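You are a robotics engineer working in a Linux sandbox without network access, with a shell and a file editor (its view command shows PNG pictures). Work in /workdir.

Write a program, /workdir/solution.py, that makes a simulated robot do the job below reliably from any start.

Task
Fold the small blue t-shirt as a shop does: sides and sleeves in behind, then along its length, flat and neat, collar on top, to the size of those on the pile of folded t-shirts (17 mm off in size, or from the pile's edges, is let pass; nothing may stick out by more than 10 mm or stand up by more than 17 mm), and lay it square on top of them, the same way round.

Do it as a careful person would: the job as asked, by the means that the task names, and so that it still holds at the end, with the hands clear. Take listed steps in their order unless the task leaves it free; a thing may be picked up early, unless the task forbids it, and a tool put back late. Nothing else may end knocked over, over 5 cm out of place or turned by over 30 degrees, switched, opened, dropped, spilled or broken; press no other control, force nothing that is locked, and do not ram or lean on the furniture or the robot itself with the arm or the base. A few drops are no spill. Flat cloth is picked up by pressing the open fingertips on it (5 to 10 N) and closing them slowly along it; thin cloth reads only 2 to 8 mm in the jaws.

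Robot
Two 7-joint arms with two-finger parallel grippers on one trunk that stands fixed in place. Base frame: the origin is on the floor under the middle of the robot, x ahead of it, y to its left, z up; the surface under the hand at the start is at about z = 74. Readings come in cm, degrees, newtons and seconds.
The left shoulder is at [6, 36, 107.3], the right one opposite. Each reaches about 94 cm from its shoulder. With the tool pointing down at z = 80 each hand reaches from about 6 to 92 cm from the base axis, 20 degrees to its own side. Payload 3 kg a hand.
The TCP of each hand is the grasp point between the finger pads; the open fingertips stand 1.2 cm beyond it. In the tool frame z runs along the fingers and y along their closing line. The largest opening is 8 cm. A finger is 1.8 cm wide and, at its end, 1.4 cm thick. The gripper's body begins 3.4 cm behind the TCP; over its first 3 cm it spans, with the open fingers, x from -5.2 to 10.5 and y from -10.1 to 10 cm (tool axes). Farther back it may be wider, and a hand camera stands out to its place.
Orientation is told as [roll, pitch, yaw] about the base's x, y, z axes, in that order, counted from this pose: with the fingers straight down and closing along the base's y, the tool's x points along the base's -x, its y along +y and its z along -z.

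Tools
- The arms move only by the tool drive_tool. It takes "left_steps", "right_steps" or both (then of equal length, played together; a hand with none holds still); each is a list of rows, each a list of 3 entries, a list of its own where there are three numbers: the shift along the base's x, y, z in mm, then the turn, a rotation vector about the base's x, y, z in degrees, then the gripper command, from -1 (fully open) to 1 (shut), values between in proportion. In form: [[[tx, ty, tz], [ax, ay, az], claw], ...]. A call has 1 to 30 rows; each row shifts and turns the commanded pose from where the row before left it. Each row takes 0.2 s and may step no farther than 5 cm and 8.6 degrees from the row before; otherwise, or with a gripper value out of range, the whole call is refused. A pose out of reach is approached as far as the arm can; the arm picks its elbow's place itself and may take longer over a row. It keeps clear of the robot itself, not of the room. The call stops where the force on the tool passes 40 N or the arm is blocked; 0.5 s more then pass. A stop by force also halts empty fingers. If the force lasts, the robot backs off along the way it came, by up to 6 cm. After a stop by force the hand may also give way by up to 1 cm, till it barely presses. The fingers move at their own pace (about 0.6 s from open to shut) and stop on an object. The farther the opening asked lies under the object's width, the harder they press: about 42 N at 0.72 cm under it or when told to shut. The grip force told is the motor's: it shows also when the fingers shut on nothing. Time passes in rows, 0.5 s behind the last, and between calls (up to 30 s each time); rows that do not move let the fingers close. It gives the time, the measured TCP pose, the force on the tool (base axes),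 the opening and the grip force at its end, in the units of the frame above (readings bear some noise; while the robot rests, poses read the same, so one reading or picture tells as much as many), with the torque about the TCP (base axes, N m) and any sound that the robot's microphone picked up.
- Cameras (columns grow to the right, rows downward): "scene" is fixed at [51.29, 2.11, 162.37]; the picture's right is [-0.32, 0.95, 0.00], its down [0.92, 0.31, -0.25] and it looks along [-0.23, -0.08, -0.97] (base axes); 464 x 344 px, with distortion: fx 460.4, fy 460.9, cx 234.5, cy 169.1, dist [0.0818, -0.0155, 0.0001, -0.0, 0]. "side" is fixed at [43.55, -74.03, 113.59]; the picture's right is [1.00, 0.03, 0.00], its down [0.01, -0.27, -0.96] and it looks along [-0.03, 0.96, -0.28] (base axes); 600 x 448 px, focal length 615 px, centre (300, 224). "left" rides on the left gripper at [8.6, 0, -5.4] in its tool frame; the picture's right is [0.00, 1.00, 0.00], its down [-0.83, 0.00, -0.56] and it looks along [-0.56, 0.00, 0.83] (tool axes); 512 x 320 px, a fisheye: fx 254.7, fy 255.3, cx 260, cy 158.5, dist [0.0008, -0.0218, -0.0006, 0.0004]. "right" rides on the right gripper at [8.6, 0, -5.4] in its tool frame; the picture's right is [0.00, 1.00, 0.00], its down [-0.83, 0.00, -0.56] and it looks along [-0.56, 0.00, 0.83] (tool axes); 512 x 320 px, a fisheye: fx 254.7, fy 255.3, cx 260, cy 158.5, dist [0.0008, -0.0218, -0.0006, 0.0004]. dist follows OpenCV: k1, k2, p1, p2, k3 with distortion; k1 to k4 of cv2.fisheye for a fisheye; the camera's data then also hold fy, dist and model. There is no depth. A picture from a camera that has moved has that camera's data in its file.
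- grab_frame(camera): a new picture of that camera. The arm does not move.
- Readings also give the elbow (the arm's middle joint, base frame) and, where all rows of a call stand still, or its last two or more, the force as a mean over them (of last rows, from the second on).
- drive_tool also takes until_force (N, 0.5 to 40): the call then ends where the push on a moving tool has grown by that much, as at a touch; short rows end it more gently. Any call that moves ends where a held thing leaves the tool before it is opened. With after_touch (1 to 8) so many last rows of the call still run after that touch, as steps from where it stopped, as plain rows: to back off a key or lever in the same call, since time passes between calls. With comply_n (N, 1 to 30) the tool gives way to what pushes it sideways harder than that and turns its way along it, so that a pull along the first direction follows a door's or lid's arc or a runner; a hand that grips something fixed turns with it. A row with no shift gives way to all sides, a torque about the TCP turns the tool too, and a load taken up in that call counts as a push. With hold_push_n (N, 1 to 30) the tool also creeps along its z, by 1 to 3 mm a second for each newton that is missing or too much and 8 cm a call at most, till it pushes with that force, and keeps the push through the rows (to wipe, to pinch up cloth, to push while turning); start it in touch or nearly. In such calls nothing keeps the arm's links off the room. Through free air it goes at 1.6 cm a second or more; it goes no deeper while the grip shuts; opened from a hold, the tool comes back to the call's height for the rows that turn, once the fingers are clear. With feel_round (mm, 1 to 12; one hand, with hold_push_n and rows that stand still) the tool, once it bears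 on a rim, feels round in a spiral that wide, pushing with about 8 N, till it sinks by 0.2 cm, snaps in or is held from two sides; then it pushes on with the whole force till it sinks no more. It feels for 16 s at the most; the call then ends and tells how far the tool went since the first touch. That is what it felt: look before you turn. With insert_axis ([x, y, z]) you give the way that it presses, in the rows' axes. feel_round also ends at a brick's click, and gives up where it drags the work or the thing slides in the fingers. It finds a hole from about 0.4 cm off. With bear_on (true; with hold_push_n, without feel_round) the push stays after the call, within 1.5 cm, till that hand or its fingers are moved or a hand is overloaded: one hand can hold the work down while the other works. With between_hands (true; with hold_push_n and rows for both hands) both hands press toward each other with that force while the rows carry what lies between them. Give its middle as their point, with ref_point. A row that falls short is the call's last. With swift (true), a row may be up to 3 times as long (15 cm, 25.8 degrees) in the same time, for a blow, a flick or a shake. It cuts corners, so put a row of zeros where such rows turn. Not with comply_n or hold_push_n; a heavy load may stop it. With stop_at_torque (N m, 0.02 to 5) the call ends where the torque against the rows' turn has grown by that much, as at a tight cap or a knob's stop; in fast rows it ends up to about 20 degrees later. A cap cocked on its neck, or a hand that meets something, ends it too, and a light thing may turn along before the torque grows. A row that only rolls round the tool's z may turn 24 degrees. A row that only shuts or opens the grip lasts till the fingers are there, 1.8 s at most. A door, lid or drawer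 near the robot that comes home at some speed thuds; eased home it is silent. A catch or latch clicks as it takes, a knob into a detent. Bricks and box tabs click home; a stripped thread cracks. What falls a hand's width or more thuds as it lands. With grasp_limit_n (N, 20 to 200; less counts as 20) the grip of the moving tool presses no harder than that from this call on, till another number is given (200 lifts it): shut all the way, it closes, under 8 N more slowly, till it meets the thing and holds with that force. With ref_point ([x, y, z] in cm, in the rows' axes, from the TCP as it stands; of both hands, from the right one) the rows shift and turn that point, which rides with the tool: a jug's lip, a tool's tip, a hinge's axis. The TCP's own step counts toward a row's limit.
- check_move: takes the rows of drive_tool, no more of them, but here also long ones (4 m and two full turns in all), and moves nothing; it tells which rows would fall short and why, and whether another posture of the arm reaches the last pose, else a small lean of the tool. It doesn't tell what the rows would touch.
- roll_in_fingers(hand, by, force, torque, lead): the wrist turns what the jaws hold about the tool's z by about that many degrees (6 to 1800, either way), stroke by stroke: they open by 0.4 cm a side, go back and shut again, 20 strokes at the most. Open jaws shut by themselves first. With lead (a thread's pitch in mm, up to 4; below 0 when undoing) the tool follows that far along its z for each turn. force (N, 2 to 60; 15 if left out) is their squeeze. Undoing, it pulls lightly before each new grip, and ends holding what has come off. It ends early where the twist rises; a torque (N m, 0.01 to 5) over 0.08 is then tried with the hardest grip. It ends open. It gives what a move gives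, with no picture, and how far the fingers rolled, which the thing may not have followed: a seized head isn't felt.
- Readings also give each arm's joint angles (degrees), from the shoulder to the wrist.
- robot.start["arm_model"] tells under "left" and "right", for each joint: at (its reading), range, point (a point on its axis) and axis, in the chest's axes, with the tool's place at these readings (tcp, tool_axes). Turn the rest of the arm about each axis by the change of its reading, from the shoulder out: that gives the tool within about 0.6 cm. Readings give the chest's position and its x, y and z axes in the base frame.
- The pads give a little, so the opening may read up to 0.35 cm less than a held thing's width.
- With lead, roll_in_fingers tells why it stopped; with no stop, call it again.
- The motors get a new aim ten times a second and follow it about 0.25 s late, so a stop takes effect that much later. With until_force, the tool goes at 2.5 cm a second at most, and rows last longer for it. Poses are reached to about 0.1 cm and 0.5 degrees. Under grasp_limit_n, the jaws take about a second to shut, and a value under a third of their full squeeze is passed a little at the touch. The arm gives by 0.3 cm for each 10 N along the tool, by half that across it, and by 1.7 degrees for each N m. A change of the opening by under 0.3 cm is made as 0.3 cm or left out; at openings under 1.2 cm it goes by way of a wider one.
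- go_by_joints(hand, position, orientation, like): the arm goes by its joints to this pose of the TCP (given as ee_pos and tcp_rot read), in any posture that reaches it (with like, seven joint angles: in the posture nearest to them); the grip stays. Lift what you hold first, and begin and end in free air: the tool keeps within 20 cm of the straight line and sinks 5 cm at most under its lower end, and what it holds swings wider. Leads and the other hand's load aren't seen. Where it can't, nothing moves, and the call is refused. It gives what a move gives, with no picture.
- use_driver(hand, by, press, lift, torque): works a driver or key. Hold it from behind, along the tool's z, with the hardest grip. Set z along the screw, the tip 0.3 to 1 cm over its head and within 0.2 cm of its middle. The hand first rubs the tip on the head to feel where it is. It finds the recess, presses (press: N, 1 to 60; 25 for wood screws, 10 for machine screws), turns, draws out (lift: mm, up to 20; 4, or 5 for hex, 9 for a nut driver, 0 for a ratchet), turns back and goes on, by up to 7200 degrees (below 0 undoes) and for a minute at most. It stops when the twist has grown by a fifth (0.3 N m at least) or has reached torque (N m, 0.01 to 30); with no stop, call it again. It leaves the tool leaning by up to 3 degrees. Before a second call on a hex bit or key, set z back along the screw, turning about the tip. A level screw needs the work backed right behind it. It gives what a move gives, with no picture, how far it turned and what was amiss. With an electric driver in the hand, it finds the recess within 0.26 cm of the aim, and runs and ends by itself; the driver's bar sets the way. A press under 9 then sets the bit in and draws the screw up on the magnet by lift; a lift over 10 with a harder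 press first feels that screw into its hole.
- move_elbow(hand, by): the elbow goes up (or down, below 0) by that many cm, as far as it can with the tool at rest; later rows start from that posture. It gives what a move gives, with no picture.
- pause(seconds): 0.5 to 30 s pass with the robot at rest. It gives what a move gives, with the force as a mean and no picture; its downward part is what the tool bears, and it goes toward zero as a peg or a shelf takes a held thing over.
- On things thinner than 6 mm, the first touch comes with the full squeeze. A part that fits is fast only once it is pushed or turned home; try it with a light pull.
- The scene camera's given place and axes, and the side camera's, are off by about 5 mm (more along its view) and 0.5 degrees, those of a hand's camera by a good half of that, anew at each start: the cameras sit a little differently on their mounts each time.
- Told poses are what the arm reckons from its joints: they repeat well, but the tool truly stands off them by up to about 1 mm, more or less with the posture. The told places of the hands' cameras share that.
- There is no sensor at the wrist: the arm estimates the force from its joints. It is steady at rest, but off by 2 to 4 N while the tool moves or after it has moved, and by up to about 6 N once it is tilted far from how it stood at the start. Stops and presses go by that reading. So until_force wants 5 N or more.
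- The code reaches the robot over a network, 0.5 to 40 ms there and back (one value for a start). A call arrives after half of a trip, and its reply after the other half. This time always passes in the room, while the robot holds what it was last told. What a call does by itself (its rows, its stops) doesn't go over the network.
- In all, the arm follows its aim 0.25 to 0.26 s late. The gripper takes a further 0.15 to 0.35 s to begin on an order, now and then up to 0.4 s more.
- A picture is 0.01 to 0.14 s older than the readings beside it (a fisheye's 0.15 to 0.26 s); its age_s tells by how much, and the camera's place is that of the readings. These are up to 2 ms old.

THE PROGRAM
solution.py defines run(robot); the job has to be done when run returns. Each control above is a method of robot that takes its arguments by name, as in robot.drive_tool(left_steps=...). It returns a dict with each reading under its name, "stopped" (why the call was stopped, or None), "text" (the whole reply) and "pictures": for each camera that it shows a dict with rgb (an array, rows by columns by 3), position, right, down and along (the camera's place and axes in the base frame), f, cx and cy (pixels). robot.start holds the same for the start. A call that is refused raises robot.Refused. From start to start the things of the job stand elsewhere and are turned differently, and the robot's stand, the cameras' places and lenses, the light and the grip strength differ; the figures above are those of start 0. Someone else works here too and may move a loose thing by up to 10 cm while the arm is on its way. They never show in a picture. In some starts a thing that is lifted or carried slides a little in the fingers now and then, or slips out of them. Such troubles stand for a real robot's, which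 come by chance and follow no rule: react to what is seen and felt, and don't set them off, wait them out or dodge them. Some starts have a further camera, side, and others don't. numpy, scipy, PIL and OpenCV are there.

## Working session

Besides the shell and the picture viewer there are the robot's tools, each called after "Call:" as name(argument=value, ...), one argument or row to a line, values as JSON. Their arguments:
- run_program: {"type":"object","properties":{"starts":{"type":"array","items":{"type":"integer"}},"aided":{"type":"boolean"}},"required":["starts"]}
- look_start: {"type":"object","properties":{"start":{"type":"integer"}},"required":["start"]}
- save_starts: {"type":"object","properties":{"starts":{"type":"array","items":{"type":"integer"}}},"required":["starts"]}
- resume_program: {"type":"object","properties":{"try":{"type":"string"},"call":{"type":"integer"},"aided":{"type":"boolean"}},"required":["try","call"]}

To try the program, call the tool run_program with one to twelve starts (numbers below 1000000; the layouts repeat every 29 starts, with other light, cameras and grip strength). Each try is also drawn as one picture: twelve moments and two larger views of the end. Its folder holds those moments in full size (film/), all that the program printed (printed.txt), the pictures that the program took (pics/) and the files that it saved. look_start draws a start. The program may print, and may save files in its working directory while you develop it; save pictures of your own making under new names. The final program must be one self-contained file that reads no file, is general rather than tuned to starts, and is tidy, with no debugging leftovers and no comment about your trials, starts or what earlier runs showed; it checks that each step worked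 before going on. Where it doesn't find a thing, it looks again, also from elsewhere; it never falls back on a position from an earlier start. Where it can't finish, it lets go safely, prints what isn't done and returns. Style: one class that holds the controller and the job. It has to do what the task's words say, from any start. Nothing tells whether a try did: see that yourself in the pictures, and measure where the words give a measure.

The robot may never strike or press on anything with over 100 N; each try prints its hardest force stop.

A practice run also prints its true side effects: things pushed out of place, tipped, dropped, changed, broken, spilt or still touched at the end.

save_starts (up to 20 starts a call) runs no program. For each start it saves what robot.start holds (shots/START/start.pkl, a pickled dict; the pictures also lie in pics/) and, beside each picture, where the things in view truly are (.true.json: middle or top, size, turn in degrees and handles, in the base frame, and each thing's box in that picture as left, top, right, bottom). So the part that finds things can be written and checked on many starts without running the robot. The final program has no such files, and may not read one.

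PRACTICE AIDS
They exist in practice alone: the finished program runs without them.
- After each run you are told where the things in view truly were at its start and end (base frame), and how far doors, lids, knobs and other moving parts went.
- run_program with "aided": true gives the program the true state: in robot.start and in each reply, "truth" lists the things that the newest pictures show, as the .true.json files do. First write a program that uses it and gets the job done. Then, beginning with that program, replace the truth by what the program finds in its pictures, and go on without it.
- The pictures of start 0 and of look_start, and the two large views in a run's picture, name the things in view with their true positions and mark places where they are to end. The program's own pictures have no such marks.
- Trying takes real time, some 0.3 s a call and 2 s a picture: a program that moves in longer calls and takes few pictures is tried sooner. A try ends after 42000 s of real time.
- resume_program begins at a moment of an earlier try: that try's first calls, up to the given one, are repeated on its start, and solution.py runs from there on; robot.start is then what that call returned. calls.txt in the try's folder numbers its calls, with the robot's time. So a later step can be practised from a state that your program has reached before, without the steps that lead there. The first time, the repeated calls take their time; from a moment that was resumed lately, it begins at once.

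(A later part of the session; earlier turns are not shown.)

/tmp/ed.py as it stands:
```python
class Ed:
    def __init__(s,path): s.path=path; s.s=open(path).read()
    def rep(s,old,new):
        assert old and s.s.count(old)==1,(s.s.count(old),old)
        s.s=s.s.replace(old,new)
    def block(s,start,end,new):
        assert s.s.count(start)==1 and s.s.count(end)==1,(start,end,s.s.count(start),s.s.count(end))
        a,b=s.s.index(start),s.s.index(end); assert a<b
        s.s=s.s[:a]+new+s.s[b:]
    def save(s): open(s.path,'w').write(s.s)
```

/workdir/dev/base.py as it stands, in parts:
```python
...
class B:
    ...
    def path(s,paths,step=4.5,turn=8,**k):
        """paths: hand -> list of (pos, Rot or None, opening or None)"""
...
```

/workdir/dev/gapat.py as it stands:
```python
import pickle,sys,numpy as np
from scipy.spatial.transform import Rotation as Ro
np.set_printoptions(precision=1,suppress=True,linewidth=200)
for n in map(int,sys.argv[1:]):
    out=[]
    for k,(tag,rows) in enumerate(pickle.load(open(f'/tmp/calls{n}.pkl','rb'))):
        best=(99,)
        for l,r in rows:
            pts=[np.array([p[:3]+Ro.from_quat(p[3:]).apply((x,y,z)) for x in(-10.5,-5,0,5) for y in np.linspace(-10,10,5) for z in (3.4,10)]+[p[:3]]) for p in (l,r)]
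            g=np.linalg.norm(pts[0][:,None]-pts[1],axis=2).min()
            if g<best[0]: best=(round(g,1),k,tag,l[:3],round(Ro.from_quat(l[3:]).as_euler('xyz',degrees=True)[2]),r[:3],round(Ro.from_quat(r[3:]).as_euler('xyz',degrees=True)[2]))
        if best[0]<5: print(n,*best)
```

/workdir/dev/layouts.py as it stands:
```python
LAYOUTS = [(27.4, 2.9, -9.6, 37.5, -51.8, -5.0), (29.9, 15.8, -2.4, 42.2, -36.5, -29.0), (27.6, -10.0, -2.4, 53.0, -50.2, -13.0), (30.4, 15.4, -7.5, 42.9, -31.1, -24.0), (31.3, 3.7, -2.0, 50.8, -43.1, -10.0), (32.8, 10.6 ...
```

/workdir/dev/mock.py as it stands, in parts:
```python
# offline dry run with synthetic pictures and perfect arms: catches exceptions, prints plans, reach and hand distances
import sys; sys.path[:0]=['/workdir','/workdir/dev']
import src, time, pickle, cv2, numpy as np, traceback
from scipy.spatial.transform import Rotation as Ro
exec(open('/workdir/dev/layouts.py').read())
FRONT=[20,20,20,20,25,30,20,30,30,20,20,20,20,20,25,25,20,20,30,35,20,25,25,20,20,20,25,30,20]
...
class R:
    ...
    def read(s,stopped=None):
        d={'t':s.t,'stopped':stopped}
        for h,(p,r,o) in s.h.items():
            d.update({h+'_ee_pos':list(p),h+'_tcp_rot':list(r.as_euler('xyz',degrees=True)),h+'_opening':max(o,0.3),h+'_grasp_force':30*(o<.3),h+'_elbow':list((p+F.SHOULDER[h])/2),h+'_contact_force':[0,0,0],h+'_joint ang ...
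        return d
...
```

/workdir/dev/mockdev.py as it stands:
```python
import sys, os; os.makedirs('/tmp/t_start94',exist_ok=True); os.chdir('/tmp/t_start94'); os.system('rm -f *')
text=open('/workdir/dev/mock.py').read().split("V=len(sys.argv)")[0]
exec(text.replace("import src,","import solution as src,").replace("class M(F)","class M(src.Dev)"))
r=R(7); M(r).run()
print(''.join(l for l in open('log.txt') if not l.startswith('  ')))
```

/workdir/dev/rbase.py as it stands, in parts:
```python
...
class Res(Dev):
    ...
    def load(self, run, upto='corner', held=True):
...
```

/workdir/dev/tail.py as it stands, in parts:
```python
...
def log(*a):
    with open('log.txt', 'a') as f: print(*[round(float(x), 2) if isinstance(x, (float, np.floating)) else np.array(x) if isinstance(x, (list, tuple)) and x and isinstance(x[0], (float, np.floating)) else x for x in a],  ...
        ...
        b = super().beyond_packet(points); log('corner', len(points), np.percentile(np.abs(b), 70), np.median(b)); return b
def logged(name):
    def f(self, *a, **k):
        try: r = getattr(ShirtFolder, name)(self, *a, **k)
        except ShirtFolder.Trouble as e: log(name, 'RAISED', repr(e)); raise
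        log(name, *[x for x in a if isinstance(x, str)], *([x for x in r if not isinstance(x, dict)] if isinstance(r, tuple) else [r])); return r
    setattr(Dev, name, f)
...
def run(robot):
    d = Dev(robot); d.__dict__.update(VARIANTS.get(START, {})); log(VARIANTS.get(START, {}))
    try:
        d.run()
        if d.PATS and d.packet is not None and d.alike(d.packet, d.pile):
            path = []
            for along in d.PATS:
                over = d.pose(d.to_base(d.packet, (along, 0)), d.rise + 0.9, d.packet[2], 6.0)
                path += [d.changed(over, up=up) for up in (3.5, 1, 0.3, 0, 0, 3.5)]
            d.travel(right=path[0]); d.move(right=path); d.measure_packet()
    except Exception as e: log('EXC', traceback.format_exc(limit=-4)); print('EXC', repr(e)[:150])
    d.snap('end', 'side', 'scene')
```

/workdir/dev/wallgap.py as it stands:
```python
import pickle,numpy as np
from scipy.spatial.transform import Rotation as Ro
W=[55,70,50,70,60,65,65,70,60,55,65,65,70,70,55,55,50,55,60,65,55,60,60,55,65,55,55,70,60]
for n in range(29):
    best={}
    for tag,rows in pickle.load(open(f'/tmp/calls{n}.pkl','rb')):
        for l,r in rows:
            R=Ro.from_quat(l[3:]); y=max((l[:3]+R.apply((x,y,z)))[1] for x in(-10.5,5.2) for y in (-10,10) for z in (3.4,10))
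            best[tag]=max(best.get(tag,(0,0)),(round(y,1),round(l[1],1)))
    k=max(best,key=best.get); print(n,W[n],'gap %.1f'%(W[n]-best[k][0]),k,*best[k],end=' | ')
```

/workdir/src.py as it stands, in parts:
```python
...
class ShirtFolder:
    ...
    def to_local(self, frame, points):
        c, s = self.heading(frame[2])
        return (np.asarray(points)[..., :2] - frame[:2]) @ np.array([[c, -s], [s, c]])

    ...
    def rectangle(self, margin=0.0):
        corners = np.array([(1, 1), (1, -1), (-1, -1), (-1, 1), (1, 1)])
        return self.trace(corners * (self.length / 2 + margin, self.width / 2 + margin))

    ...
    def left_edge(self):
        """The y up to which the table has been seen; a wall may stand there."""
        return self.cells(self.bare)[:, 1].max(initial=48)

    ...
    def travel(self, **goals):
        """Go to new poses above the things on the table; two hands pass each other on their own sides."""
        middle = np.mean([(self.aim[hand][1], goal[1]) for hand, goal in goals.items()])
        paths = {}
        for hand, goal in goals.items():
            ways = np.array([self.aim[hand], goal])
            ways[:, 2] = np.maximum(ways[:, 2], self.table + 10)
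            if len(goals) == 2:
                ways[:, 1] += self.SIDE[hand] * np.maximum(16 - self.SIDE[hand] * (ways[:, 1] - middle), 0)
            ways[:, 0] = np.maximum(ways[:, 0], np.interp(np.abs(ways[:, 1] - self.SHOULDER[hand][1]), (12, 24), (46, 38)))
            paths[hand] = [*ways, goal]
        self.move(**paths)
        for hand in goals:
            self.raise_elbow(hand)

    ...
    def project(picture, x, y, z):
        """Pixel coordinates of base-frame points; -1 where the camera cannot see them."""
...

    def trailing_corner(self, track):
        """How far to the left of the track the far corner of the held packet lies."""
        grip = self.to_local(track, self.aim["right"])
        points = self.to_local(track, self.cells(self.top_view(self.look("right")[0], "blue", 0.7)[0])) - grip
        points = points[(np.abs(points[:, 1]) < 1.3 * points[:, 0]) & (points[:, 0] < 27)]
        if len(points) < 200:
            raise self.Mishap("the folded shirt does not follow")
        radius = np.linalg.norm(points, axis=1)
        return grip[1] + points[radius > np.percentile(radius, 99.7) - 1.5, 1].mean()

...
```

```bash
cd /workdir; sed -i 's/(12, 24), (46, 38)/(6, 14), (46, 38)/' src.py; (python dev/mock.py $(seq 0 14) > /tmp/mockA.txt &  python dev/mock.py $(seq 15 28) > /tmp/mockB.txt; wait); cat /tmp/mockA.txt /tmp/mockB.txt | grep -v -E '^The shirt|better|stage' | cut -c1-120 | awk '{print $1,$2,$11,$12,$13}' | tr '\n' '|'; echo; python dev/gapat.py $(seq 0 28)
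```

```text
0 t=121 gap 5.5 letgo2|1 t=138 gap 5.4 letgo2|2 t=124 gap 4.9 slide|3 t=128 gap 5.4 letgo2|4 t=119 gap 5.8 pinch|5 t=126 gap 5.6 letgo2|6 t=130 gap 5.6 letgo2|7 t=132 gap 5.8 turn0|8 t=124 gap 5.8 pinch|9 t=124 gap 5.6 letgo2|10 t=128 gap 5.2 letgo2|11 t=127 gap 5.6 letgo2|12 t=125 gap 1.8 after|13 t=135 gap 5.4 letgo2|14 t=117 gap 5.8 pinch|15 t=117 gap 5.8 pinch|16 t=125 gap 4.9 slide|17 t=126 gap 5.7 letgo2|18 t=126 gap 5.8 pinch|19 t=117 gap 5.8 turn0|20 t=127 gap 5.7 letgo2|21 t=118 gap 5.6 letgo2|22 t=116 gap 5.8 pinch|23 t=123 gap 5.7 letgo2|24 t=124 gap 4.1 slide|25 t=119 gap 4.8 after|26 t=118 gap 5.8 pinch|27 t=129 gap 5.8 turn0|28 t=125 gap 5.8 pinch|
2 4.9 28 slide [60.6 -2.2 83.3] -2 [ 39.7 -19.7  83.3] -2
12 1.8 19 after [39.  21.3 83.7] 12 [58.3  4.1 83.8] 2
16 4.9 28 slide [59.3  2.1 83.3] -8 [ 36.5 -14.2  83.3] -8
24 4.1 29 slide [33.9 15.6 83.3] 0 [53.1 -2.3 83.3] 0
25 4.8 27 after [61.9  8.2 84. ] -11 [36.6 -7.5 83.8] -21
```

```bash
cd /workdir; python - <<'E'
import sys; sys.path.insert(0,'dev')
from ed import Ed
e=Ed('src.py')
l='''            ways[:, 0] = np.maximum(ways[:, 0], np.interp(np.abs(ways[:, 1] - self.SHOULDER[hand][1]), (6, 14), (46, 38)))
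'''
e.rep(l,'')
e.rep('''            if len(goals) == 2:
                ways[:, 1] +=''',l+'''            if len(goals) == 2:
                ways[:, 1] +=''')
e.save()
E
python dev/mock.py 12 24 25 >/dev/null; python dev/gapat.py 12 24 25
cat > dev/var.py <<'E'
VARIANTS={}
E
python - <<'E'
import sys; sys.path.insert(0,'/workdir/dev')
from ed import Ed
e=Ed('/workdir/dev/tail.py')
e.rep("def logged(name):","""    def trailing_corner(self, track):
        v = super().trailing_corner(track); log('tail', self.to_local(track, self.aim['right']), v); return v
def logged(name):""")
e.block("        if d.PATS and","    except Exception as e: log('EXC'","")
e.save()
E
cat src.py dev/tail.py dev/var.py > solution.py; python dev/mockdev.py | tail -22 | cut -c1-200
```

```text
24 4.4 29 slide [33.5 15.6 83.3] 0 [53.1 -2.3 83.3] 0
25 4.8 27 after [61.9  8.2 84. ] -11 [36.6 -7.5 83.8] -21
    better 0 [37.6 12.5 11.8] 9.4 -> [34.1  6.7 -0.2] 0.0
    stage [ 88.8 -26.6  -1.1] bend 30
Traceback (most recent call last):
  File "/workdir/dev/mockdev.py", line 4, in <module>
    r=R(7); M(r).run()
            ~~~~~~~~^^
  File "/workdir/solution.py", line 920, in run
    self.carry_out(*steps[0][1:])
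    ~~~~~~~~~~~~~~^^^^^^^^^^^^^^^
  File "/workdir/solution.py", line 903, in carry_out
    step()
    ~~~~^^
  File "/workdir/solution.py", line 982, in f
    try: r = getattr(ShirtFolder, name)(self, *a, **k)
             ~~~~~~~~~~~~~~~~~~~~~~~~~~^^^^^^^^^^^^^^^
  File "/workdir/solution.py", line 882, in lay_on_pile
    self.draw_onto_pile()
    ~~~~~~~~~~~~~~~~~~~^^
  File "/workdir/solution.py", line 865, in draw_onto_pile
    seen = 0.72 * (self.trailing_corner(track) + np.dot(self.TAIL_OFFSET, (1, bend))) + 0.28 * aside
                   ~~~~~~~~~~~~~~~~~~~~^^^^^^^
  File "<string>", line 91, in trailing_corner
NameError: name 'V' is not defined. Did you mean: 'v'?
```

```bash
cd /workdir; sed -i 's/^r=R(7)/V=1; r=R(7)/' dev/mockdev.py; python dev/mockdev.py | tail -12 | cut -c1-200; python -c "
for s in (54,29,147,45,50,152,164,143,47,41,169,158): print(s,s%29,end=' | ')"
```

```text
square_up [ 59.4 -35.4 -31.1] [17.6 17.6]
measure_folded red [ 59.4 -35.4 -31.1] [21.8 17.8]
corner 62 0.09 -0.07
pinch [(0.3, 30)]
tail [24.5 -0.5] -0.66
tail [19.5  4.5] 4.27
tail [14.5 -2.7] -2.89
lay_on_pile None
square_up [ 59.3 -35.4 -31. ] [18.7 18.7]
measure_folded blue [ 59.4 -35.4 -31. ] [22.6 18.9]
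lies_on_pile True

54 25 | 29 0 | 147 2 | 45 16 | 50 21 | 152 7 | 164 19 | 143 27 | 47 18 | 41 12 | 169 24 | 158 13 | 
```

Call:
run_program(
  starts=[54,29,147,45,50,152,164,143,47,41,169,158],
  aided=true,
)

```text
start 54: the program ran to its end; ended at 146 s after 95 calls; force stops 0; side effects: none; picture: runs/029_start54/film.png
truly, at the start (base frame, cm): small blue t-shirt middle [53.3, -0.5, 74.2], its own corners (two of the hem, then the upper outer ends) [[25.7, -7.6, 74.2], [37.7, 23.4, 74.2], [73.1, 19.0, 74.3], [54.9, -28.1, 74.3]], the middle of its top edge [72.2, -7.7, 74.2], 100% lying open; folded red t-shirt middle [51.5, -50.7, 77.1], turned -84.0 degrees; folded yellow t-shirt middle [51.5, -50.0, 75.0], turned -87.0 degrees
truly, at the end (base frame, cm): small blue t-shirt middle [50.5, -51.2, 79.4], its own corners (two of the hem, then the upper outer ends) [[57.7, -47.8, 79.3], [57.8, -52.5, 79.0], [58.2, -53.4, 79.2], [54.9, -55.1, 80.0]], the middle of its top edge [62.4, -49.5, 78.3], 29% lying open; folded red t-shirt middle [51.5, -50.7, 77.1], turned -84.0 degrees; folded yellow t-shirt middle [51.5, -50.0, 75.0], turned -87.0 degrees
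The shirt lies on the pile, folded to 23.2 by 18.8 cm; the pile measures 22.9 by 19.0 cm.

start 29: the program ran to its end; ended at 155 s after 98 calls; force stops 0; side effects: none; picture: runs/029_start29/film.png
truly, at the start (base frame, cm): small blue t-shirt middle [50.2, -0.9, 74.2], its own corners (two of the hem, then the upper outer ends) [[24.6, -13.5, 74.2], [30.2, 19.4, 74.2], [65.7, 22.0, 74.3], [57.2, -27.7, 74.3]], the middle of its top edge [70.2, -4.3, 74.2], 100% lying open; folded red t-shirt middle [37.5, -51.8, 77.1], turned -95.0 degrees; folded yellow t-shirt middle [37.4, -52.0, 75.0], turned -98.0 degrees
truly, at the end (base frame, cm): small blue t-shirt middle [36.3, -51.5, 79.4], its own corners (two of the hem, then the upper outer ends) [[43.5, -49.5, 79.5], [43.2, -53.8, 79.2], [42.1, -54.9, 79.3], [40.0, -55.9, 80.3]], the middle of its top edge [48.3, -52.6, 78.3], 30% lying open; folded red t-shirt middle [37.5, -51.8, 77.1], turned -95.0 degrees; folded yellow t-shirt middle [37.4, -52.0, 75.0], turned -98.0 degrees
The shirt lies on the pile, folded to 23.7 by 19.4 cm; the pile measures 23.2 by 19.2 cm.

start 147: the program ran to its end; ended at 150 s after 96 calls; force stops 0; side effects: none; picture: runs/029_start147/film.png
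truly, at the start (base frame, cm): small blue t-shirt middle [50.8, -10.9, 74.2], its own corners (two of the hem, then the upper outer ends) [[27.0, -26.6, 74.2], [28.3, 6.6, 74.2], [63.3, 13.8, 74.3], [61.3, -36.6, 74.3]], the middle of its top edge [71.1, -11.7, 74.2], 100% lying open; folded red t-shirt middle [53.0, -50.2, 77.1], turned -103.0 degrees; folded yellow t-shirt middle [52.8, -50.1, 75.0], turned -105.0 degrees
truly, at the end (base frame, cm): small blue t-shirt middle [52.3, -49.4, 79.4], its own corners (two of the hem, then the upper outer ends) [[61.0, -48.0, 79.7], [59.0, -51.4, 79.4], [57.1, -56.4, 79.3], [53.3, -52.5, 80.8]], the middle of its top edge [63.6, -50.7, 78.3], 29% lying open; folded red t-shirt middle [53.0, -50.2, 77.1], turned -103.0 degrees; folded yellow t-shirt middle [52.8, -50.1, 75.0], turned -105.0 degrees
The shirt lies on the pile, folded to 22.2 by 18.9 cm; the pile measures 22.8 by 19.0 cm.

start 45: the program ran to its end; ended at 163 s after 98 calls; force stops 0; side effects: none; picture: runs/029_start45/film.png
truly, at the start (base frame, cm): small blue t-shirt middle [49.3, -6.3, 74.2], its own corners (two of the hem, then the upper outer ends) [[24.0, -19.5, 74.2], [28.7, 13.4, 74.2], [64.2, 17.1, 74.3], [57.1, -32.9, 74.3]], the middle of its top edge [69.4, -9.2, 74.2], 100% lying open; folded red t-shirt middle [48.4, -56.6, 77.1], turned -91.0 degrees; folded yellow t-shirt middle [48.2, -56.4, 75.0], turned -93.0 degrees
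truly, at the end (base frame, cm): small blue t-shirt middle [47.8, -56.8, 79.4], its own corners (two of the hem, then the upper outer ends) [[55.3, -55.7, 79.6], [54.7, -59.6, 79.0], [53.9, -61.8, 79.2], [50.0, -56.7, 78.6]], the middle of its top edge [59.7, -57.4, 78.3], 29% lying open; folded red t-shirt middle [48.4, -56.6, 77.1], turned -91.0 degrees; folded yellow t-shirt middle [48.2, -56.4, 75.0], turned -93.0 degrees
The shirt lies on the pile, folded to 22.9 by 19.4 cm; the pile measures 23.0 by 19.1 cm.

start 50: the program ran to its end; ended at 145 s after 96 calls; force stops 0; side effects: none; picture: runs/029_start50/film.png
truly, at the start (base frame, cm): small blue t-shirt middle [55.3, 4.4, 74.2], its own corners (two of the hem, then the upper outer ends) [[29.0, -6.5, 74.2], [36.5, 25.9, 74.2], [72.2, 26.4, 74.3], [60.8, -22.7, 74.3]], the middle of its top edge [75.0, -0.2, 74.2], 100% lying open; folded red t-shirt middle [55.3, -45.4, 77.1], turned -78.0 degrees; folded yellow t-shirt middle [55.2, -44.5, 75.0], turned -80.0 degrees; box of laundry bluing middle [93.5, -51.0, 80.0], turned -85.0 degrees
truly, at the end (base frame, cm): small blue t-shirt middle [54.3, -45.8, 79.3], its own corners (two of the hem, then the upper outer ends) [[60.7, -42.8, 79.6], [61.3, -48.3, 79.1], [60.6, -46.7, 78.6], [55.6, -45.7, 80.0]], the middle of its top edge [66.2, -43.0, 78.3], 31% lying open; folded red t-shirt middle [55.3, -45.4, 77.1], turned -78.0 degrees; folded yellow t-shirt middle [55.2, -44.5, 75.0], turned -80.0 degrees
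The shirt lies on the pile, folded to 24.3 by 20.0 cm; the pile measures 23.3 by 19.3 cm.

start 152: the program ran to its end; ended at 174 s after 99 calls; force stops 0; side effects: none; picture: runs/029_start152/film.png
truly, at the start (base frame, cm): small blue t-shirt middle [60.2, 17.3, 74.2], its own corners (two of the hem, then the upper outer ends) [[40.9, -3.7, 74.2], [34.2, 28.9, 74.2], [66.3, 44.3, 74.3], [76.6, -5.1, 74.3]], the middle of its top edge [80.1, 21.4, 74.2], 100% lying open; folded red t-shirt middle [59.4, -35.4, 77.1], turned -121.0 degrees; folded yellow t-shirt middle [59.2, -34.6, 75.0], turned -124.0 degrees
truly, at the end (base frame, cm): small blue t-shirt middle [58.8, -35.1, 79.4], its own corners (two of the hem, then the upper outer ends) [[66.0, -37.2, 79.3], [63.1, -40.7, 79.1], [63.5, -40.6, 79.2], [60.5, -40.7, 80.1]], the middle of its top edge [69.6, -41.0, 78.3], 30% lying open; folded red t-shirt middle [59.4, -35.4, 77.1], turned -121.0 degrees; folded yellow t-shirt middle [59.2, -34.6, 75.0], turned -124.0 degrees
The shirt lies on the pile, folded to 23.3 by 19.5 cm; the pile measures 23.0 by 19.1 cm.

start 164: the program ran to its end; ended at 161 s after 94 calls; force stops 0; side effects: none; picture: runs/029_start164/film.png
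truly, at the start (base frame, cm): small blue t-shirt middle [60.4, 5.4, 74.2], its own corners (two of the hem, then the upper outer ends) [[37.0, -10.9, 74.2], [37.6, 22.4, 74.2], [72.3, 30.4, 74.3], [71.4, -20.1, 74.3]], the middle of its top edge [80.7, 5.0, 74.2], 100% lying open; folded red t-shirt middle [61.9, -37.5, 77.1], turned -84.0 degrees; folded yellow t-shirt middle [62.0, -36.9, 75.0], turned -87.0 degrees
truly, at the end (base frame, cm): small blue t-shirt middle [61.5, -37.6, 79.4], its own corners (two of the hem, then the upper outer ends) [[68.6, -35.5, 79.2], [67.5, -38.6, 78.8], [67.4, -42.3, 79.5], [65.1, -40.8, 80.1]], the middle of its top edge [73.3, -36.6, 78.3], 28% lying open; folded red t-shirt middle [61.9, -37.5, 77.1], turned -84.0 degrees; folded yellow t-shirt middle [62.0, -36.9, 75.0], turned -87.0 degrees
The shirt lies on the pile, folded to 22.8 by 18.4 cm; the pile measures 22.9 by 19.0 cm.

start 143: the program ran to its end; ended at 172 s after 102 calls; force stops 0; side effects: none; picture: runs/029_start143/film.png
truly, at the start (base frame, cm): small blue t-shirt middle [59.1, 15.5, 74.2], its own corners (two of the hem, then the upper outer ends) [[36.9, -2.4, 74.2], [35.1, 30.9, 74.2], [69.2, 41.3, 74.3], [71.9, -9.1, 74.3]], the middle of its top edge [79.4, 16.6, 74.2], 100% lying open; folded red t-shirt middle [61.4, -34.7, 77.1], turned -88.0 degrees; folded yellow t-shirt middle [61.3, -34.2, 75.0], turned -90.0 degrees
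truly, at the end (base frame, cm): small blue t-shirt middle [60.4, -34.3, 79.4], its own corners (two of the hem, then the upper outer ends) [[67.6, -32.8, 79.7], [67.9, -37.0, 79.1], [67.1, -38.7, 79.1], [62.6, -34.0, 78.6]], the middle of its top edge [72.0, -33.5, 78.3], 29% lying open; folded red t-shirt middle [61.4, -34.7, 77.1], turned -88.0 degrees; folded yellow t-shirt middle [61.3, -34.2, 75.0], turned -90.0 degrees
The shirt lies on the pile, folded to 23.0 by 19.6 cm; the pile measures 23.2 by 19.2 cm.

start 47: the program ran to its end; ended at 161 s after 97 calls; force stops 1, the hardest at 40 N; side effects: none; picture: runs/029_start47/film.png
truly, at the start (base frame, cm): small blue t-shirt middle [57.1, 8.5, 74.2], its own corners (two of the hem, then the upper outer ends) [[34.1, -8.3, 74.2], [33.9, 25.0, 74.2], [68.4, 33.8, 74.3], [68.8, -16.7, 74.3]], the middle of its top edge [77.4, 8.6, 74.2], 100% lying open; folded red t-shirt middle [59.5, -39.7, 77.1], turned -104.0 degrees; folded yellow t-shirt middle [59.3, -39.5, 75.0], turned -107.0 degrees
truly, at the end (base frame, cm): small blue t-shirt middle [58.9, -39.5, 79.4], its own corners (two of the hem, then the upper outer ends) [[67.1, -39.0, 79.2], [65.4, -42.9, 79.4], [61.6, -48.2, 79.5], [65.9, -35.5, 79.1]], the middle of its top edge [70.2, -42.0, 78.3], 29% lying open; folded red t-shirt middle [59.5, -39.7, 77.1], turned -104.0 degrees; folded yellow t-shirt middle [59.3, -39.5, 75.0], turned -107.0 degrees
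The shirt lies on the pile, folded to 23.2 by 19.5 cm; the pile measures 23.1 by 19.1 cm.

start 41: the program ran to its end; ended at 162 s after 98 calls; force stops 0; side effects: none; picture: runs/029_start41/film.png
truly, at the start (base frame, cm): small blue t-shirt middle [48.5, 12.7, 74.2], its own corners (two of the hem, then the upper outer ends) [[29.3, -8.4, 74.2], [22.4, 24.2, 74.2], [54.4, 39.8, 74.3], [65.0, -9.5, 74.3]], the middle of its top edge [68.3, 17.0, 74.2], 100% lying open; folded red t-shirt middle [50.1, -36.8, 77.1], turned -79.0 degrees; folded yellow t-shirt middle [50.0, -35.9, 75.0], turned -82.0 degrees
truly, at the end (base frame, cm): small blue t-shirt middle [49.2, -36.7, 79.4], its own corners (two of the hem, then the upper outer ends) [[56.1, -34.0, 79.6], [56.9, -38.3, 79.0], [55.8, -37.8, 79.0], [49.9, -37.3, 80.5]], the middle of its top edge [60.9, -33.8, 78.3], 30% lying open; folded red t-shirt middle [50.1, -36.8, 77.1], turned -79.0 degrees; folded yellow t-shirt middle [50.0, -35.9, 75.0], turned -82.0 degrees
The shirt lies on the pile, folded to 23.1 by 19.4 cm; the pile measures 22.9 by 19.0 cm.

start 169: the program ran to its end; ended at 162 s after 96 calls; force stops 0; side effects: none; picture: runs/029_start169/film.png
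truly, at the start (base frame, cm): small blue t-shirt middle [43.3, 6.7, 74.2], its own corners (two of the hem, then the upper outer ends) [[20.2, -10.0, 74.2], [20.1, 23.3, 74.2], [54.7, 32.0, 74.3], [54.9, -18.5, 74.3]], the middle of its top edge [63.6, 6.7, 74.2], 100% lying open; folded red t-shirt middle [51.4, -38.6, 77.1], turned -56.0 degrees; folded yellow t-shirt middle [51.0, -38.7, 75.0], turned -59.0 degrees
truly, at the end (base frame, cm): small blue t-shirt middle [51.0, -39.2, 79.4], its own corners (two of the hem, then the upper outer ends) [[55.6, -33.0, 79.1], [59.0, -37.9, 79.1], [59.6, -39.2, 79.3], [55.7, -40.6, 79.9]], the middle of its top edge [60.7, -32.1, 78.3], 30% lying open; folded red t-shirt middle [51.4, -38.6, 77.1], turned -56.0 degrees; folded yellow t-shirt middle [51.0, -38.7, 75.0], turned -59.0 degrees
The shirt lies on the pile, folded to 23.5 by 19.4 cm; the pile measures 23.2 by 19.2 cm.

start 158: the program ran to its end; ended at 180 s after 105 calls; force stops 1, the hardest at 51 N; side effects: none; picture: runs/029_start158/film.png
truly, at the start (base frame, cm): small blue t-shirt middle [50.2, 17.1, 74.2], its own corners (two of the hem, then the upper outer ends) [[25.0, 3.8, 74.2], [29.6, 36.8, 74.2], [65.0, 40.5, 74.3], [58.1, -9.5, 74.3]], the middle of its top edge [70.3, 14.3, 74.2], 100% lying open; folded red t-shirt middle [38.6, -29.9, 77.1], turned -79.0 degrees; folded yellow t-shirt middle [38.5, -29.0, 75.0], turned -82.0 degrees
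truly, at the end (base frame, cm): small blue t-shirt middle [36.9, -29.7, 79.4], its own corners (two of the hem, then the upper outer ends) [[44.2, -24.8, 79.1], [44.8, -30.5, 79.1], [40.3, -26.9, 78.6], [37.2, -20.9, 79.1]], the middle of its top edge [48.3, -28.0, 78.3], 30% lying open; folded red t-shirt middle [38.6, -30.0, 77.1], turned -79.0 degrees; folded yellow t-shirt middle [38.5, -29.0, 75.0], turned -82.0 degrees
The shirt lies on the pile, folded to 22.4 by 19.5 cm; the pile measures 22.8 by 18.9 cm.
```

```bash
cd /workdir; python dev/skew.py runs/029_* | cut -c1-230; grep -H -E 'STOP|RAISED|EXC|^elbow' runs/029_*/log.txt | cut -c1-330
```

```text
runs/029_start143 strip w[17.3 18.1] neck[43.1 -0.2] hem[ 0.9 -2.1  0.6  2.1] slv[34.4 -5.2 34.3  5.3]
     [23.8x19.4 k+2.8 a4.7 z3.7] [23.4x19.5 k+2.7 a4.8 z3.8] [23.4x19.5 k+2.8 a4.7 z3.7] [23.1x19.6 k+1.1 a4.3 z7.7]
     seen centre [0.  0.2] dhead 2.0 corners [-11.1  -9.1] [10.2 -8.6] [ 9.8 10.9] [-10.2   9.5] neck [10.6  0.8]
runs/029_start147 strip w[18.2 19.6] neck[43.3 -1. ] hem[ 0.7 -2.3  1.5  0.8] slv[34.4 -4.8 33.7  5.3]
     [23.2x17.8 k+1.1 a4.1 z3.9] [22.0x17.9 k+0.9 a3.9 z3.6] [22.4x18.1 k+0.9 a3.9 z3.7] [22.2x18.9 k+0.3 a3.7 z7.4]
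     seen centre [-0.1  0.9] dhead 4.5 corners [10.2 -8.2] [ 8.9 11. ] [-11.5   9.5] [-10.3  -8.8] neck [10.4  1.9]
runs/029_start152 strip w[17.9 18.4] neck[43.3 -0.5] hem[ 0.7 -1.6  1.2  1.7] slv[34.3 -4.2 33.9  5.7]
     [24.2x19.2 k+1.3 a5.3 z3.7] [23.1x19.2 k+1.2 a5.4 z3.7] [22.6x19.1 k+1.2 a5.3 z3.5] [23.3x19.5 k+0.7 a5.4 z7.6]
     seen centre [ 0.5 -0. ] dhead 0.4 corners [10.9 -9.3] [10.9  9.1] [-10.4   8.7] [-11.  -8.] neck [11.6  0.5]
runs/029_start158 strip w[18.3 18.5] neck[43.5 -0.7] hem[ 1.  -2.4  1.1  1.8] slv[34.5 -5.1 34.1  4.5]
     [23.3x18.9 k+1.2 a3.9 z4.1] [22.7x18.9 k+0.8 a3.9 z3.5] [22.8x18.7 k+0.7 a3.8 z3.5] [22.4x19.5 k-0.9 a3.6 z8.0]
     seen centre [-0.3  0.2] dhead 1.9 corners [-11.7  -8.1] [ 9.3 -9.6] [ 8.9 10.1] [-12.2   9.3] neck [9.9 0.1]
runs/029_start164 strip w[17.4 19.4] neck[43.8 -0.2] hem[ 1.  -1.8  1.3  1.2] slv[34.6 -4.4 34.7  5. ]
     [23.2x18.4 k+1.3 a4.3 z4.1] [22.6x18.4 k+1.0 a4.8 z3.6] [22.4x18.4 k+1.1 a4.8 z3.7] [22.8x18.4 k+0.3 a5.3 z7.8]
     seen centre [0.2 0.2] dhead -1.5 corners [-11.1  -7.7] [10.3 -9.6] [11.2  9.1] [-10.3   8.6] neck [11.4 -0.3]
runs/029_start169 strip w[17.6 18. ] neck[43.5 -0.3] hem[ 1.  -2.9  0.7  2.5] slv[33.9 -5.3 34.1  5.2]
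     [24.4x19.6 k+2.5 a4.8 z3.3] [23.5x19.6 k+2.5 a4.8 z3.3] [23.6x19.6 k+2.5 a4.8 z3.3] [23.5x19.4 k+1.1 a4.7 z7.6]
     seen centre [ 0.8 -0.1] dhead -0.2 corners [-10.9  -9.2] [10.7 -8.9] [10.9  9.2] [-11.    9.2] neck [11.3  0.2]
runs/029_start29 strip w[18.4 19. ] neck[43.5  0.3] hem[ 1.2 -2.   1.   1.6] slv[34.8 -4.3 34.4  4.1]
     [24.2x18.7 k+0.6 a5.5 z3.6] [23.5x18.8 k+0.5 a5.4 z3.5] [23.7x18.8 k+0.5 a5.4 z3.5] [23.7x19.4 k-0.4 a5.0 z7.4]
     seen centre [-0.4 -0.1] dhead 1.3 corners [10.4 -9.4] [9.7 9.6] [-11.9   9.1] [-10.7  -9. ] neck [10.8  0.1]
runs/029_start41 strip w[18.1 19. ] neck[43.5 -0.3] hem[ 1.3 -2.3  1.1  2.1] slv[34.4 -4.4 34.5  5.4]
     [23.6x19.2 k+3.1 a4.1 z3.9] [22.8x19.2 k+2.8 a4.3 z3.6] [22.9x19.3 k+2.8 a4.3 z3.6] [23.1x19.4 k+1.6 a4.8 z7.5]
     seen centre [-0.   0.2] dhead -0.1 corners [-11.2  -8.8] [10.3 -9. ] [10.6  9.5] [-10.6   9.7] neck [11.2  0.9]
runs/029_start45 strip w[18.4 19.5] neck[43.5 -0.5] hem[ 0.9 -2.4  1.1  2.5] slv[34.5 -4.8 34.5  4.6]
     [23.6x19.1 k+1.1 a4.7 z3.6] [23.0x19.2 k+1.2 a4.6 z3.3] [23.1x19.3 k+1.2 a4.5 z3.2] [22.9x19.4 k+0.3 a4.7 z7.5]
     seen centre [ 0.1 -0.2] dhead 0.2 corners [-10.8  -9. ] [10.8 -9.9] [10.5  9.1] [-10.9   8.8] neck [11.3 -0.6]
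runs/029_start47 strip w[17.9 19.4] neck[43.4 -0.6] hem[ 0.7 -2.2  1.   1.5] slv[34.2 -5.1 34.2  5. ]
     [23.4x19.2 k+2.3 a4.5 z3.8] [22.5x19.1 k+1.8 a4.3 z3.7] [22.6x19.2 k+1.8 a4.3 z3.7] [23.1x19.4 k+0.2 a4.1 z7.5]
     seen centre [0.2 0.1] dhead 1.7 corners [10.  -9.1] [10.2  9.5] [-10.2   9.4] [-10.8  -8.9] neck [10.9  0.4]
runs/029_start50 strip w[19.3 18.3] neck[43.5  0.1] hem[ 0.9 -2.3  1.1  3.6] slv[34.5 -4.7 34.   4.8]
     [24.6x19.9 k+1.0 a5.4 z3.7] [23.7x20.0 k+0.9 a5.4 z3.4] [23.8x20.0 k+1.1 a5.5 z3.3] [24.3x20.0 k+0.6 a5.6 z7.4]
     seen centre [ 0.1 -0.3] dhead 1.3 corners [-11.5  -9.4] [10.8 -9. ] [10.5  9.3] [-11.3   9.3] neck [11.2  0.1]
runs/029_start54 strip w[17.5 19.3] neck[43.4 -0.1] hem[ 0.8 -1.8  0.8  2.1] slv[34.6 -4.4 34.3  5.2]
     [23.5x18.5 k+1.0 a4.7 z3.4] [23.1x18.6 k+0.8 a4.6 z3.4] [23.1x18.5 k+0.9 a4.5 z3.4] [23.2x18.8 k-0.0 a4.7 z7.5]
     seen centre [-0.2 -0.3] dhead 0.3 corners [-10.9  -9.3] [10.3 -9.5] [10.2  9.2] [-11.3   9. ] neck [11.   0.1]
runs/029_start143/log.txt:elbow right
runs/029_start29/log.txt:elbow right
runs/029_start45/log.txt:elbow left
runs/029_start45/log.txt:elbow right
runs/029_start47/log.txt:STOP {'right': array([ 79.53, -29.43,  75.75, -47.94,   2.23,   2.01,   0.  ])} stopped in row 4 (right hand): the held thing left the tool; the commanded pose is now the measured one a turn about the tool's z of: [90.0, -280.0] / chest position: [-0.01, 0.01, 107.31] / chest axes: [[1.0, 0.0, 0.0], [0.0
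runs/029_start54/log.txt:elbow right
```

```bash
cd /workdir; python dev/drag.py runs/029_* | cut -c1-260; for d in runs/029_*; do echo $d $(grep -h '^tail' $d/log.txt); done; cat dev/mont.py
```

```text
029_start143 pile err [-0.1 -0.2] 1.9 | before [22.6 23.4] bend 16.3 [23.4 19.5] true heads [ 2.5  3.3 -2.0] grip [-8.5 -6.5] com [-1.3  0.3] line 43.7
      end grip [-8.6 -7.2] o [ 0.7 22.0] [ 0.7 21.0] com [-1.0  0.4] line 45.2 heads [ 1.5  4.0 -2.9] seen [0.0 0.2] 2.0 [23.1 19.6] q [-11.1  -9.1 -10.2   9.5  10.2  -8.6   9.8  10.9] redmove [0.0 0.0]
029_start147 pile err [-0.3  0.0] 1.6 | before [22.4 23.1] bend 16.6 [22.4 18.1] true heads [ 0.6 -3.1  1.7] grip [-7.6 -6.3] com [-0.8 -0.4] line 40.9
      end grip [-8.0 -6.5] o [ 0.7 25.0] [ 0.7 24.0] com [-0.9  0.6] line 45.2 heads [1.7 4.3 3.9] seen [-0.1  0.9] 4.5 [22.2 18.9] q [-10.3  -8.8 -11.5   9.5  10.2  -8.2   8.9  11.0] redmove [0.0 0.0]
029_start152 pile err [-0.1 -0.2] 1.2 | before [19.1 23.0] bend 36.6 [22.6 19.1] true heads [ 0.3 -0.7  0.3] grip [-7.9 -6.7] com [-0.8 -0.1] line 42.8
      end grip [-8.1 -7.3] o [0.9 5.0] [ 0.5 34.0] com [-0.7 -0.1] line 44.1 heads [-3.4  1.2 -2.0] seen [ 0.5 -0.0] 0.4 [23.3 19.5] q [-11.0  -8.0 -10.4   8.7  10.9  -9.3  10.9   9.1] redmove [0.0 0.0]
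029_start158 pile err [-0.0 -0.0] 1.1 | before [22.5 23.2] bend 15.4 [22.8 18.7] true heads [-1.9 -1.2  0.9] grip [-8.2 -6.7] com [-1.4  0.0] line 44.4
      end grip [-8.2 -7.1] o [ 0.6 24.0] [ 0.5 45.0] com [-1.6  0.6] line 49.5 heads [-3.9  2.2  1.6] seen [-0.3  0.2] 1.9 [22.4 19.5] q [-11.7  -8.1 -12.2   9.3   9.3  -9.6   8.9  10.1] redmove [0.0 0.0]
029_start164 pile err [-0.4 -0.1] 0.8 | before [22.4 22.6] bend 16.1 [22.4 18.4] true heads [-4.3  1.0 -1.4] grip [-7.7 -6.5] com [-0.5 -0.2] line 40.7
      end grip [-8.2 -6.8] o [ 0.6 23.0] [ 0.6 24.0] com [-0.4 -0.1] line 40.9 heads [-5.2  1.2 -2.8] seen [0.2 0.2] -1.5 [22.8 18.4] q [-11.1  -7.7 -10.3   8.6  10.3  -9.6  11.2   9.1] redmove [0.0 0.0]
029_start169 pile err [ 0.3 -0.2] 0.7 | before [23.4 23.1] bend 15.8 [23.6 19.6] true heads [4.2 1.0 0.2] grip [-8.4 -7.0] com [-1.3 -0.2] line 44.2
      end grip [-8.3 -7.4] o [ 0.6 16.0] [ 0.6 15.0] com [-0.7 -0.3] line 43.0 heads [ 0.8 -0.2  0.4] seen [ 0.8 -0.1] -0.2 [23.5 19.4] q [-10.9  -9.2 -11.0   9.2  10.7  -8.9  10.9   9.2] redmove [0.0 0.0]
029_start29 pile err [-0.4 -0.2] 0.7 | before [23.0 23.0] bend 15.1 [23.7 18.8] true heads [-0.7 -0.3  2.6] grip [-8.3 -6.5] com [-1.0 -0.1] line 40.9
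      end grip [-8.9 -7.1] o [ 0.8 18.0] [ 0.7 17.0] com [-1.2  0.2] line 43.5 heads [-1.3  1.3  4.1] seen [-0.4 -0.1] 1.3 [23.7 19.4] q [-10.7  -9.0 -11.9   9.1  10.4  -9.4   9.7   9.6] redmove [0.0 0.0]
029_start41 pile err [-0.5  0.1] 0.9 | before [22.3 23.2] bend 15.9 [22.9 19.3] true heads [ 3.4 -0.1 -1.8] grip [-7.9 -6.9] com [-0.7 -0.1] line 43.4
      end grip [-8.4 -7.1] o [ 0.7 26.0] [ 0.7 26.0] com [-0.9  0.3] line 44.3 heads [-0.5 -0.4 -1.7] seen [-0.0  0.2] -0.1 [23.1 19.4] q [-11.2  -8.8 -10.6   9.7  10.3  -9.0  10.6   9.5] redmove [0.0 0.0]
029_start45 pile err [-0.7 -0.0] 1.9 | before [22.0 23.6] bend 16.2 [23.1 19.3] true heads [ 1.0 -1.5 -0.9] grip [-8.3 -6.7] com [-0.6 -0.1] line 40.4
      end grip [-9.0 -7.2] o [ 0.5 36.0] [ 0.5 37.0] com [-0.6 -0.2] line 39.9 heads [-2.4  0.7  0.0] seen [ 0.1 -0.2] 0.2 [22.9 19.4] q [-10.8  -9.0 -10.9   8.8  10.8  -9.9  10.5   9.1] redmove [0.0 0.0]
029_start47 pile err [-0.3 -0.1] 1.3 | before [22.7 23.5] bend 16.1 [22.6 19.2] true heads [ 1.3 -1.2 -0.5] grip [-7.8 -6.7] com [-0.7 -0.2] line 42.7
      end grip [-8.2 -7.2] o [ 0.6 24.0] [ 0.6 23.0] com [-0.6  0.0] line 43.6 heads [-0.5  0.4 -1.9] seen [0.2 0.1] 1.7 [23.1 19.4] q [-10.8  -8.9 -10.2   9.4  10.0  -9.1  10.2   9.5] redmove [0.0 0.0]
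029_start50 pile err [-0.2 -0.1] 1.7 | before [22.4 23.6] bend 16.9 [23.8 20.0] true heads [5.0 1.0 1.3] grip [-8.5 -6.9] com [-0.9  0.3] line 43.6
      end grip [-8.9 -7.5] o [ 0.6 21.0] [ 0.6 19.0] com [-1.1 -0.2] line 43.2 heads [ 1.0  0.2 -0.6] seen [ 0.1 -0.3] 1.3 [24.3 20.0] q [-11.5  -9.4 -11.3   9.3  10.8  -9.0  10.5   9.3] redmove [0.0 0.0]
029_start54 pile err [-0.4 -0.0] 1.1 | before [22.1 22.6] bend 15.5 [23.1 18.5] true heads [ 0.6  0.3 -0.6] grip [-8.1 -6.2] com [-0.5 -0.3] line 37.8
      end grip [-8.6 -6.5] o [ 0.6 27.0] [ 0.6 26.0] com [-1.0 -0.4] line 38.9 heads [-0.6  0.4  1.2] seen [-0.2 -0.3] 0.3 [23.2 18.8] q [-10.9  -9.3 -11.3   9.0  10.3  -9.5  10.2   9.2] redmove [0.0 0.0]
runs/029_start143 tail [24.5 -0.24] 3.55 tail [19.5 -1.99] 2.58 tail [14.5 -1.96] 1.81
runs/029_start147 tail [24.5 -0.25] -0.94 tail [19.5 2.79] 3.39 tail [14.5 -3.32] 1.73
runs/029_start152 tail [24.5 -0.6] 6.17 tail [19.5 -0.75] 4.79 tail [14.5 -1.97] 3.64
runs/029_start158 tail [24.5 -0.28] 1.72 tail [19.5 0.23] 1.65 tail [14.5 -0.99] 2.27
runs/029_start164 tail [24.5 -0.27] 3.1 tail [19.5 -1.28] 2.04 tail [14.5 -1.27] 1.37
runs/029_start169 tail [24.5 -0.25] 1.99 tail [19.5 -0.33] 1.66 tail [14.5 -1.07] 1.96
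runs/029_start29 tail [24.5 -0.23] 2.11 tail [19.5 -0.61] 1.76 tail [14.5 -1.25] 1.83
runs/029_start41 tail [24.5 -0.26] 0.83 tail [19.5 1.02] 0.94 tail [14.5 -0.32] 2.02
runs/029_start45 tail [24.5 -0.24] 3.09 tail [19.5 -1.53] 2.37 tail [14.5 -1.78] 2.1
runs/029_start47 tail [24.5 -0.25] 3.24 tail [19.5 -1.65] 2.37 tail [14.5 -1.75] 1.34
runs/029_start50 tail [24.5 -0.25] 3.39 tail [19.5 -1.75] 2.67 tail [14.5 -2.04] 1.8
runs/029_start54 tail [24.5 -0.26] 0.91 tail [19.5 0.92] 0.96 tail [14.5 -0.35] 1.5
import sys,glob,os
from PIL import Image, ImageDraw
def mont(files,out='/tmp/m.png',cols=3,w=600):
    ims=[Image.open(f).convert('RGB') for f in files]
    ims=[im.resize((w,int(im.height*w/im.width)),Image.LANCZOS) for im in ims]
    rows=[ims[i:i+cols] for i in range(0,len(ims),cols)]
    W=Image.new('RGB',(cols*w,sum(max(i.height for i in r) for r in rows))); y=0;k=0
    for r in rows:
        for j,im in enumerate(r):
            ImageDraw.Draw(im).text((3,3),os.path.basename(files[k]),fill='yellow');k+=1
            W.paste(im,(j*w,y))
        y+=max(i.height for i in r)
    W.save(out)
if __name__=='__main__':
    mont(sys.argv[3:],cols=int(sys.argv[1]),w=int(sys.argv[2]))
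```

```bash
cd /workdir; cat > dev/endview.py <<'E'
# top views of the last right-camera picture of each run dir, in the true pile frame, with the pile's true rectangle
import sys,glob,re,pickle,json,os,cv2,numpy as np
sys.path[:0]=['/workdir','/workdir/dev']
import src
exec(open('/workdir/dev/layouts.py').read())
F=src.ShirtFolder; ims=[]; K=int(os.environ.get('K',-1)); H=float(os.environ.get('H',79.4)); S=15
for d in sys.argv[1:]:
    n=int(d.rstrip('/').split('start')[-1]); P=np.array(LAYOUTS[n%29][3:])
    fs=sorted(glob.glob(d+'/*look_right.pkl'))
    if fs: p=pickle.load(open(fs[K],'rb'))
    else:
        f=sorted(glob.glob(d+'/pics/*_right.png'))[K]; j=json.load(open(f[:-3]+'json')); p={**j,'rgb':cv2.imread(f)[...,::-1]}
    a,b=np.meshgrid(np.arange(16,-16,-1/S),np.arange(14,-14,-1/S),indexing='ij'); c,s=np.cos(np.radians(P[2])),np.sin(np.radians(P[2]))
    u,v=F.project(p,(P[0]+c*a-s*b).astype('f4'),(P[1]+s*a+c*b).astype('f4'),np.float32(H))
    im=cv2.remap(np.ascontiguousarray(p['rgb'][...,::-1]),u,v,cv2.INTER_CUBIC).astype('f4'); im=np.clip(im*230/np.percentile(im,97),0,255).astype('u1')
    cv2.rectangle(im,(int((14-9.45)*S),int((16-11.45)*S)),(int((14+9.45)*S),int((16+11.45)*S)),(255,255,255),1)
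    cv2.putText(im,f'{n} L{n%29}',(5,18),0,.6,(255,255,255),2); ims.append(im)
C=4
while len(ims)%C: ims.append(ims[0]*0)
cv2.imwrite('/tmp/m.png',np.vstack([np.hstack(ims[i:i+C]) for i in range(0,len(ims),C)]))
E
rm -f /tmp/m.png; python dev/endview.py runs/029_*; ls -la /tmp/m.png
```

```text
-rw-r--r-- 1 agent agent 2964463 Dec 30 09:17 /tmp/m.png
```

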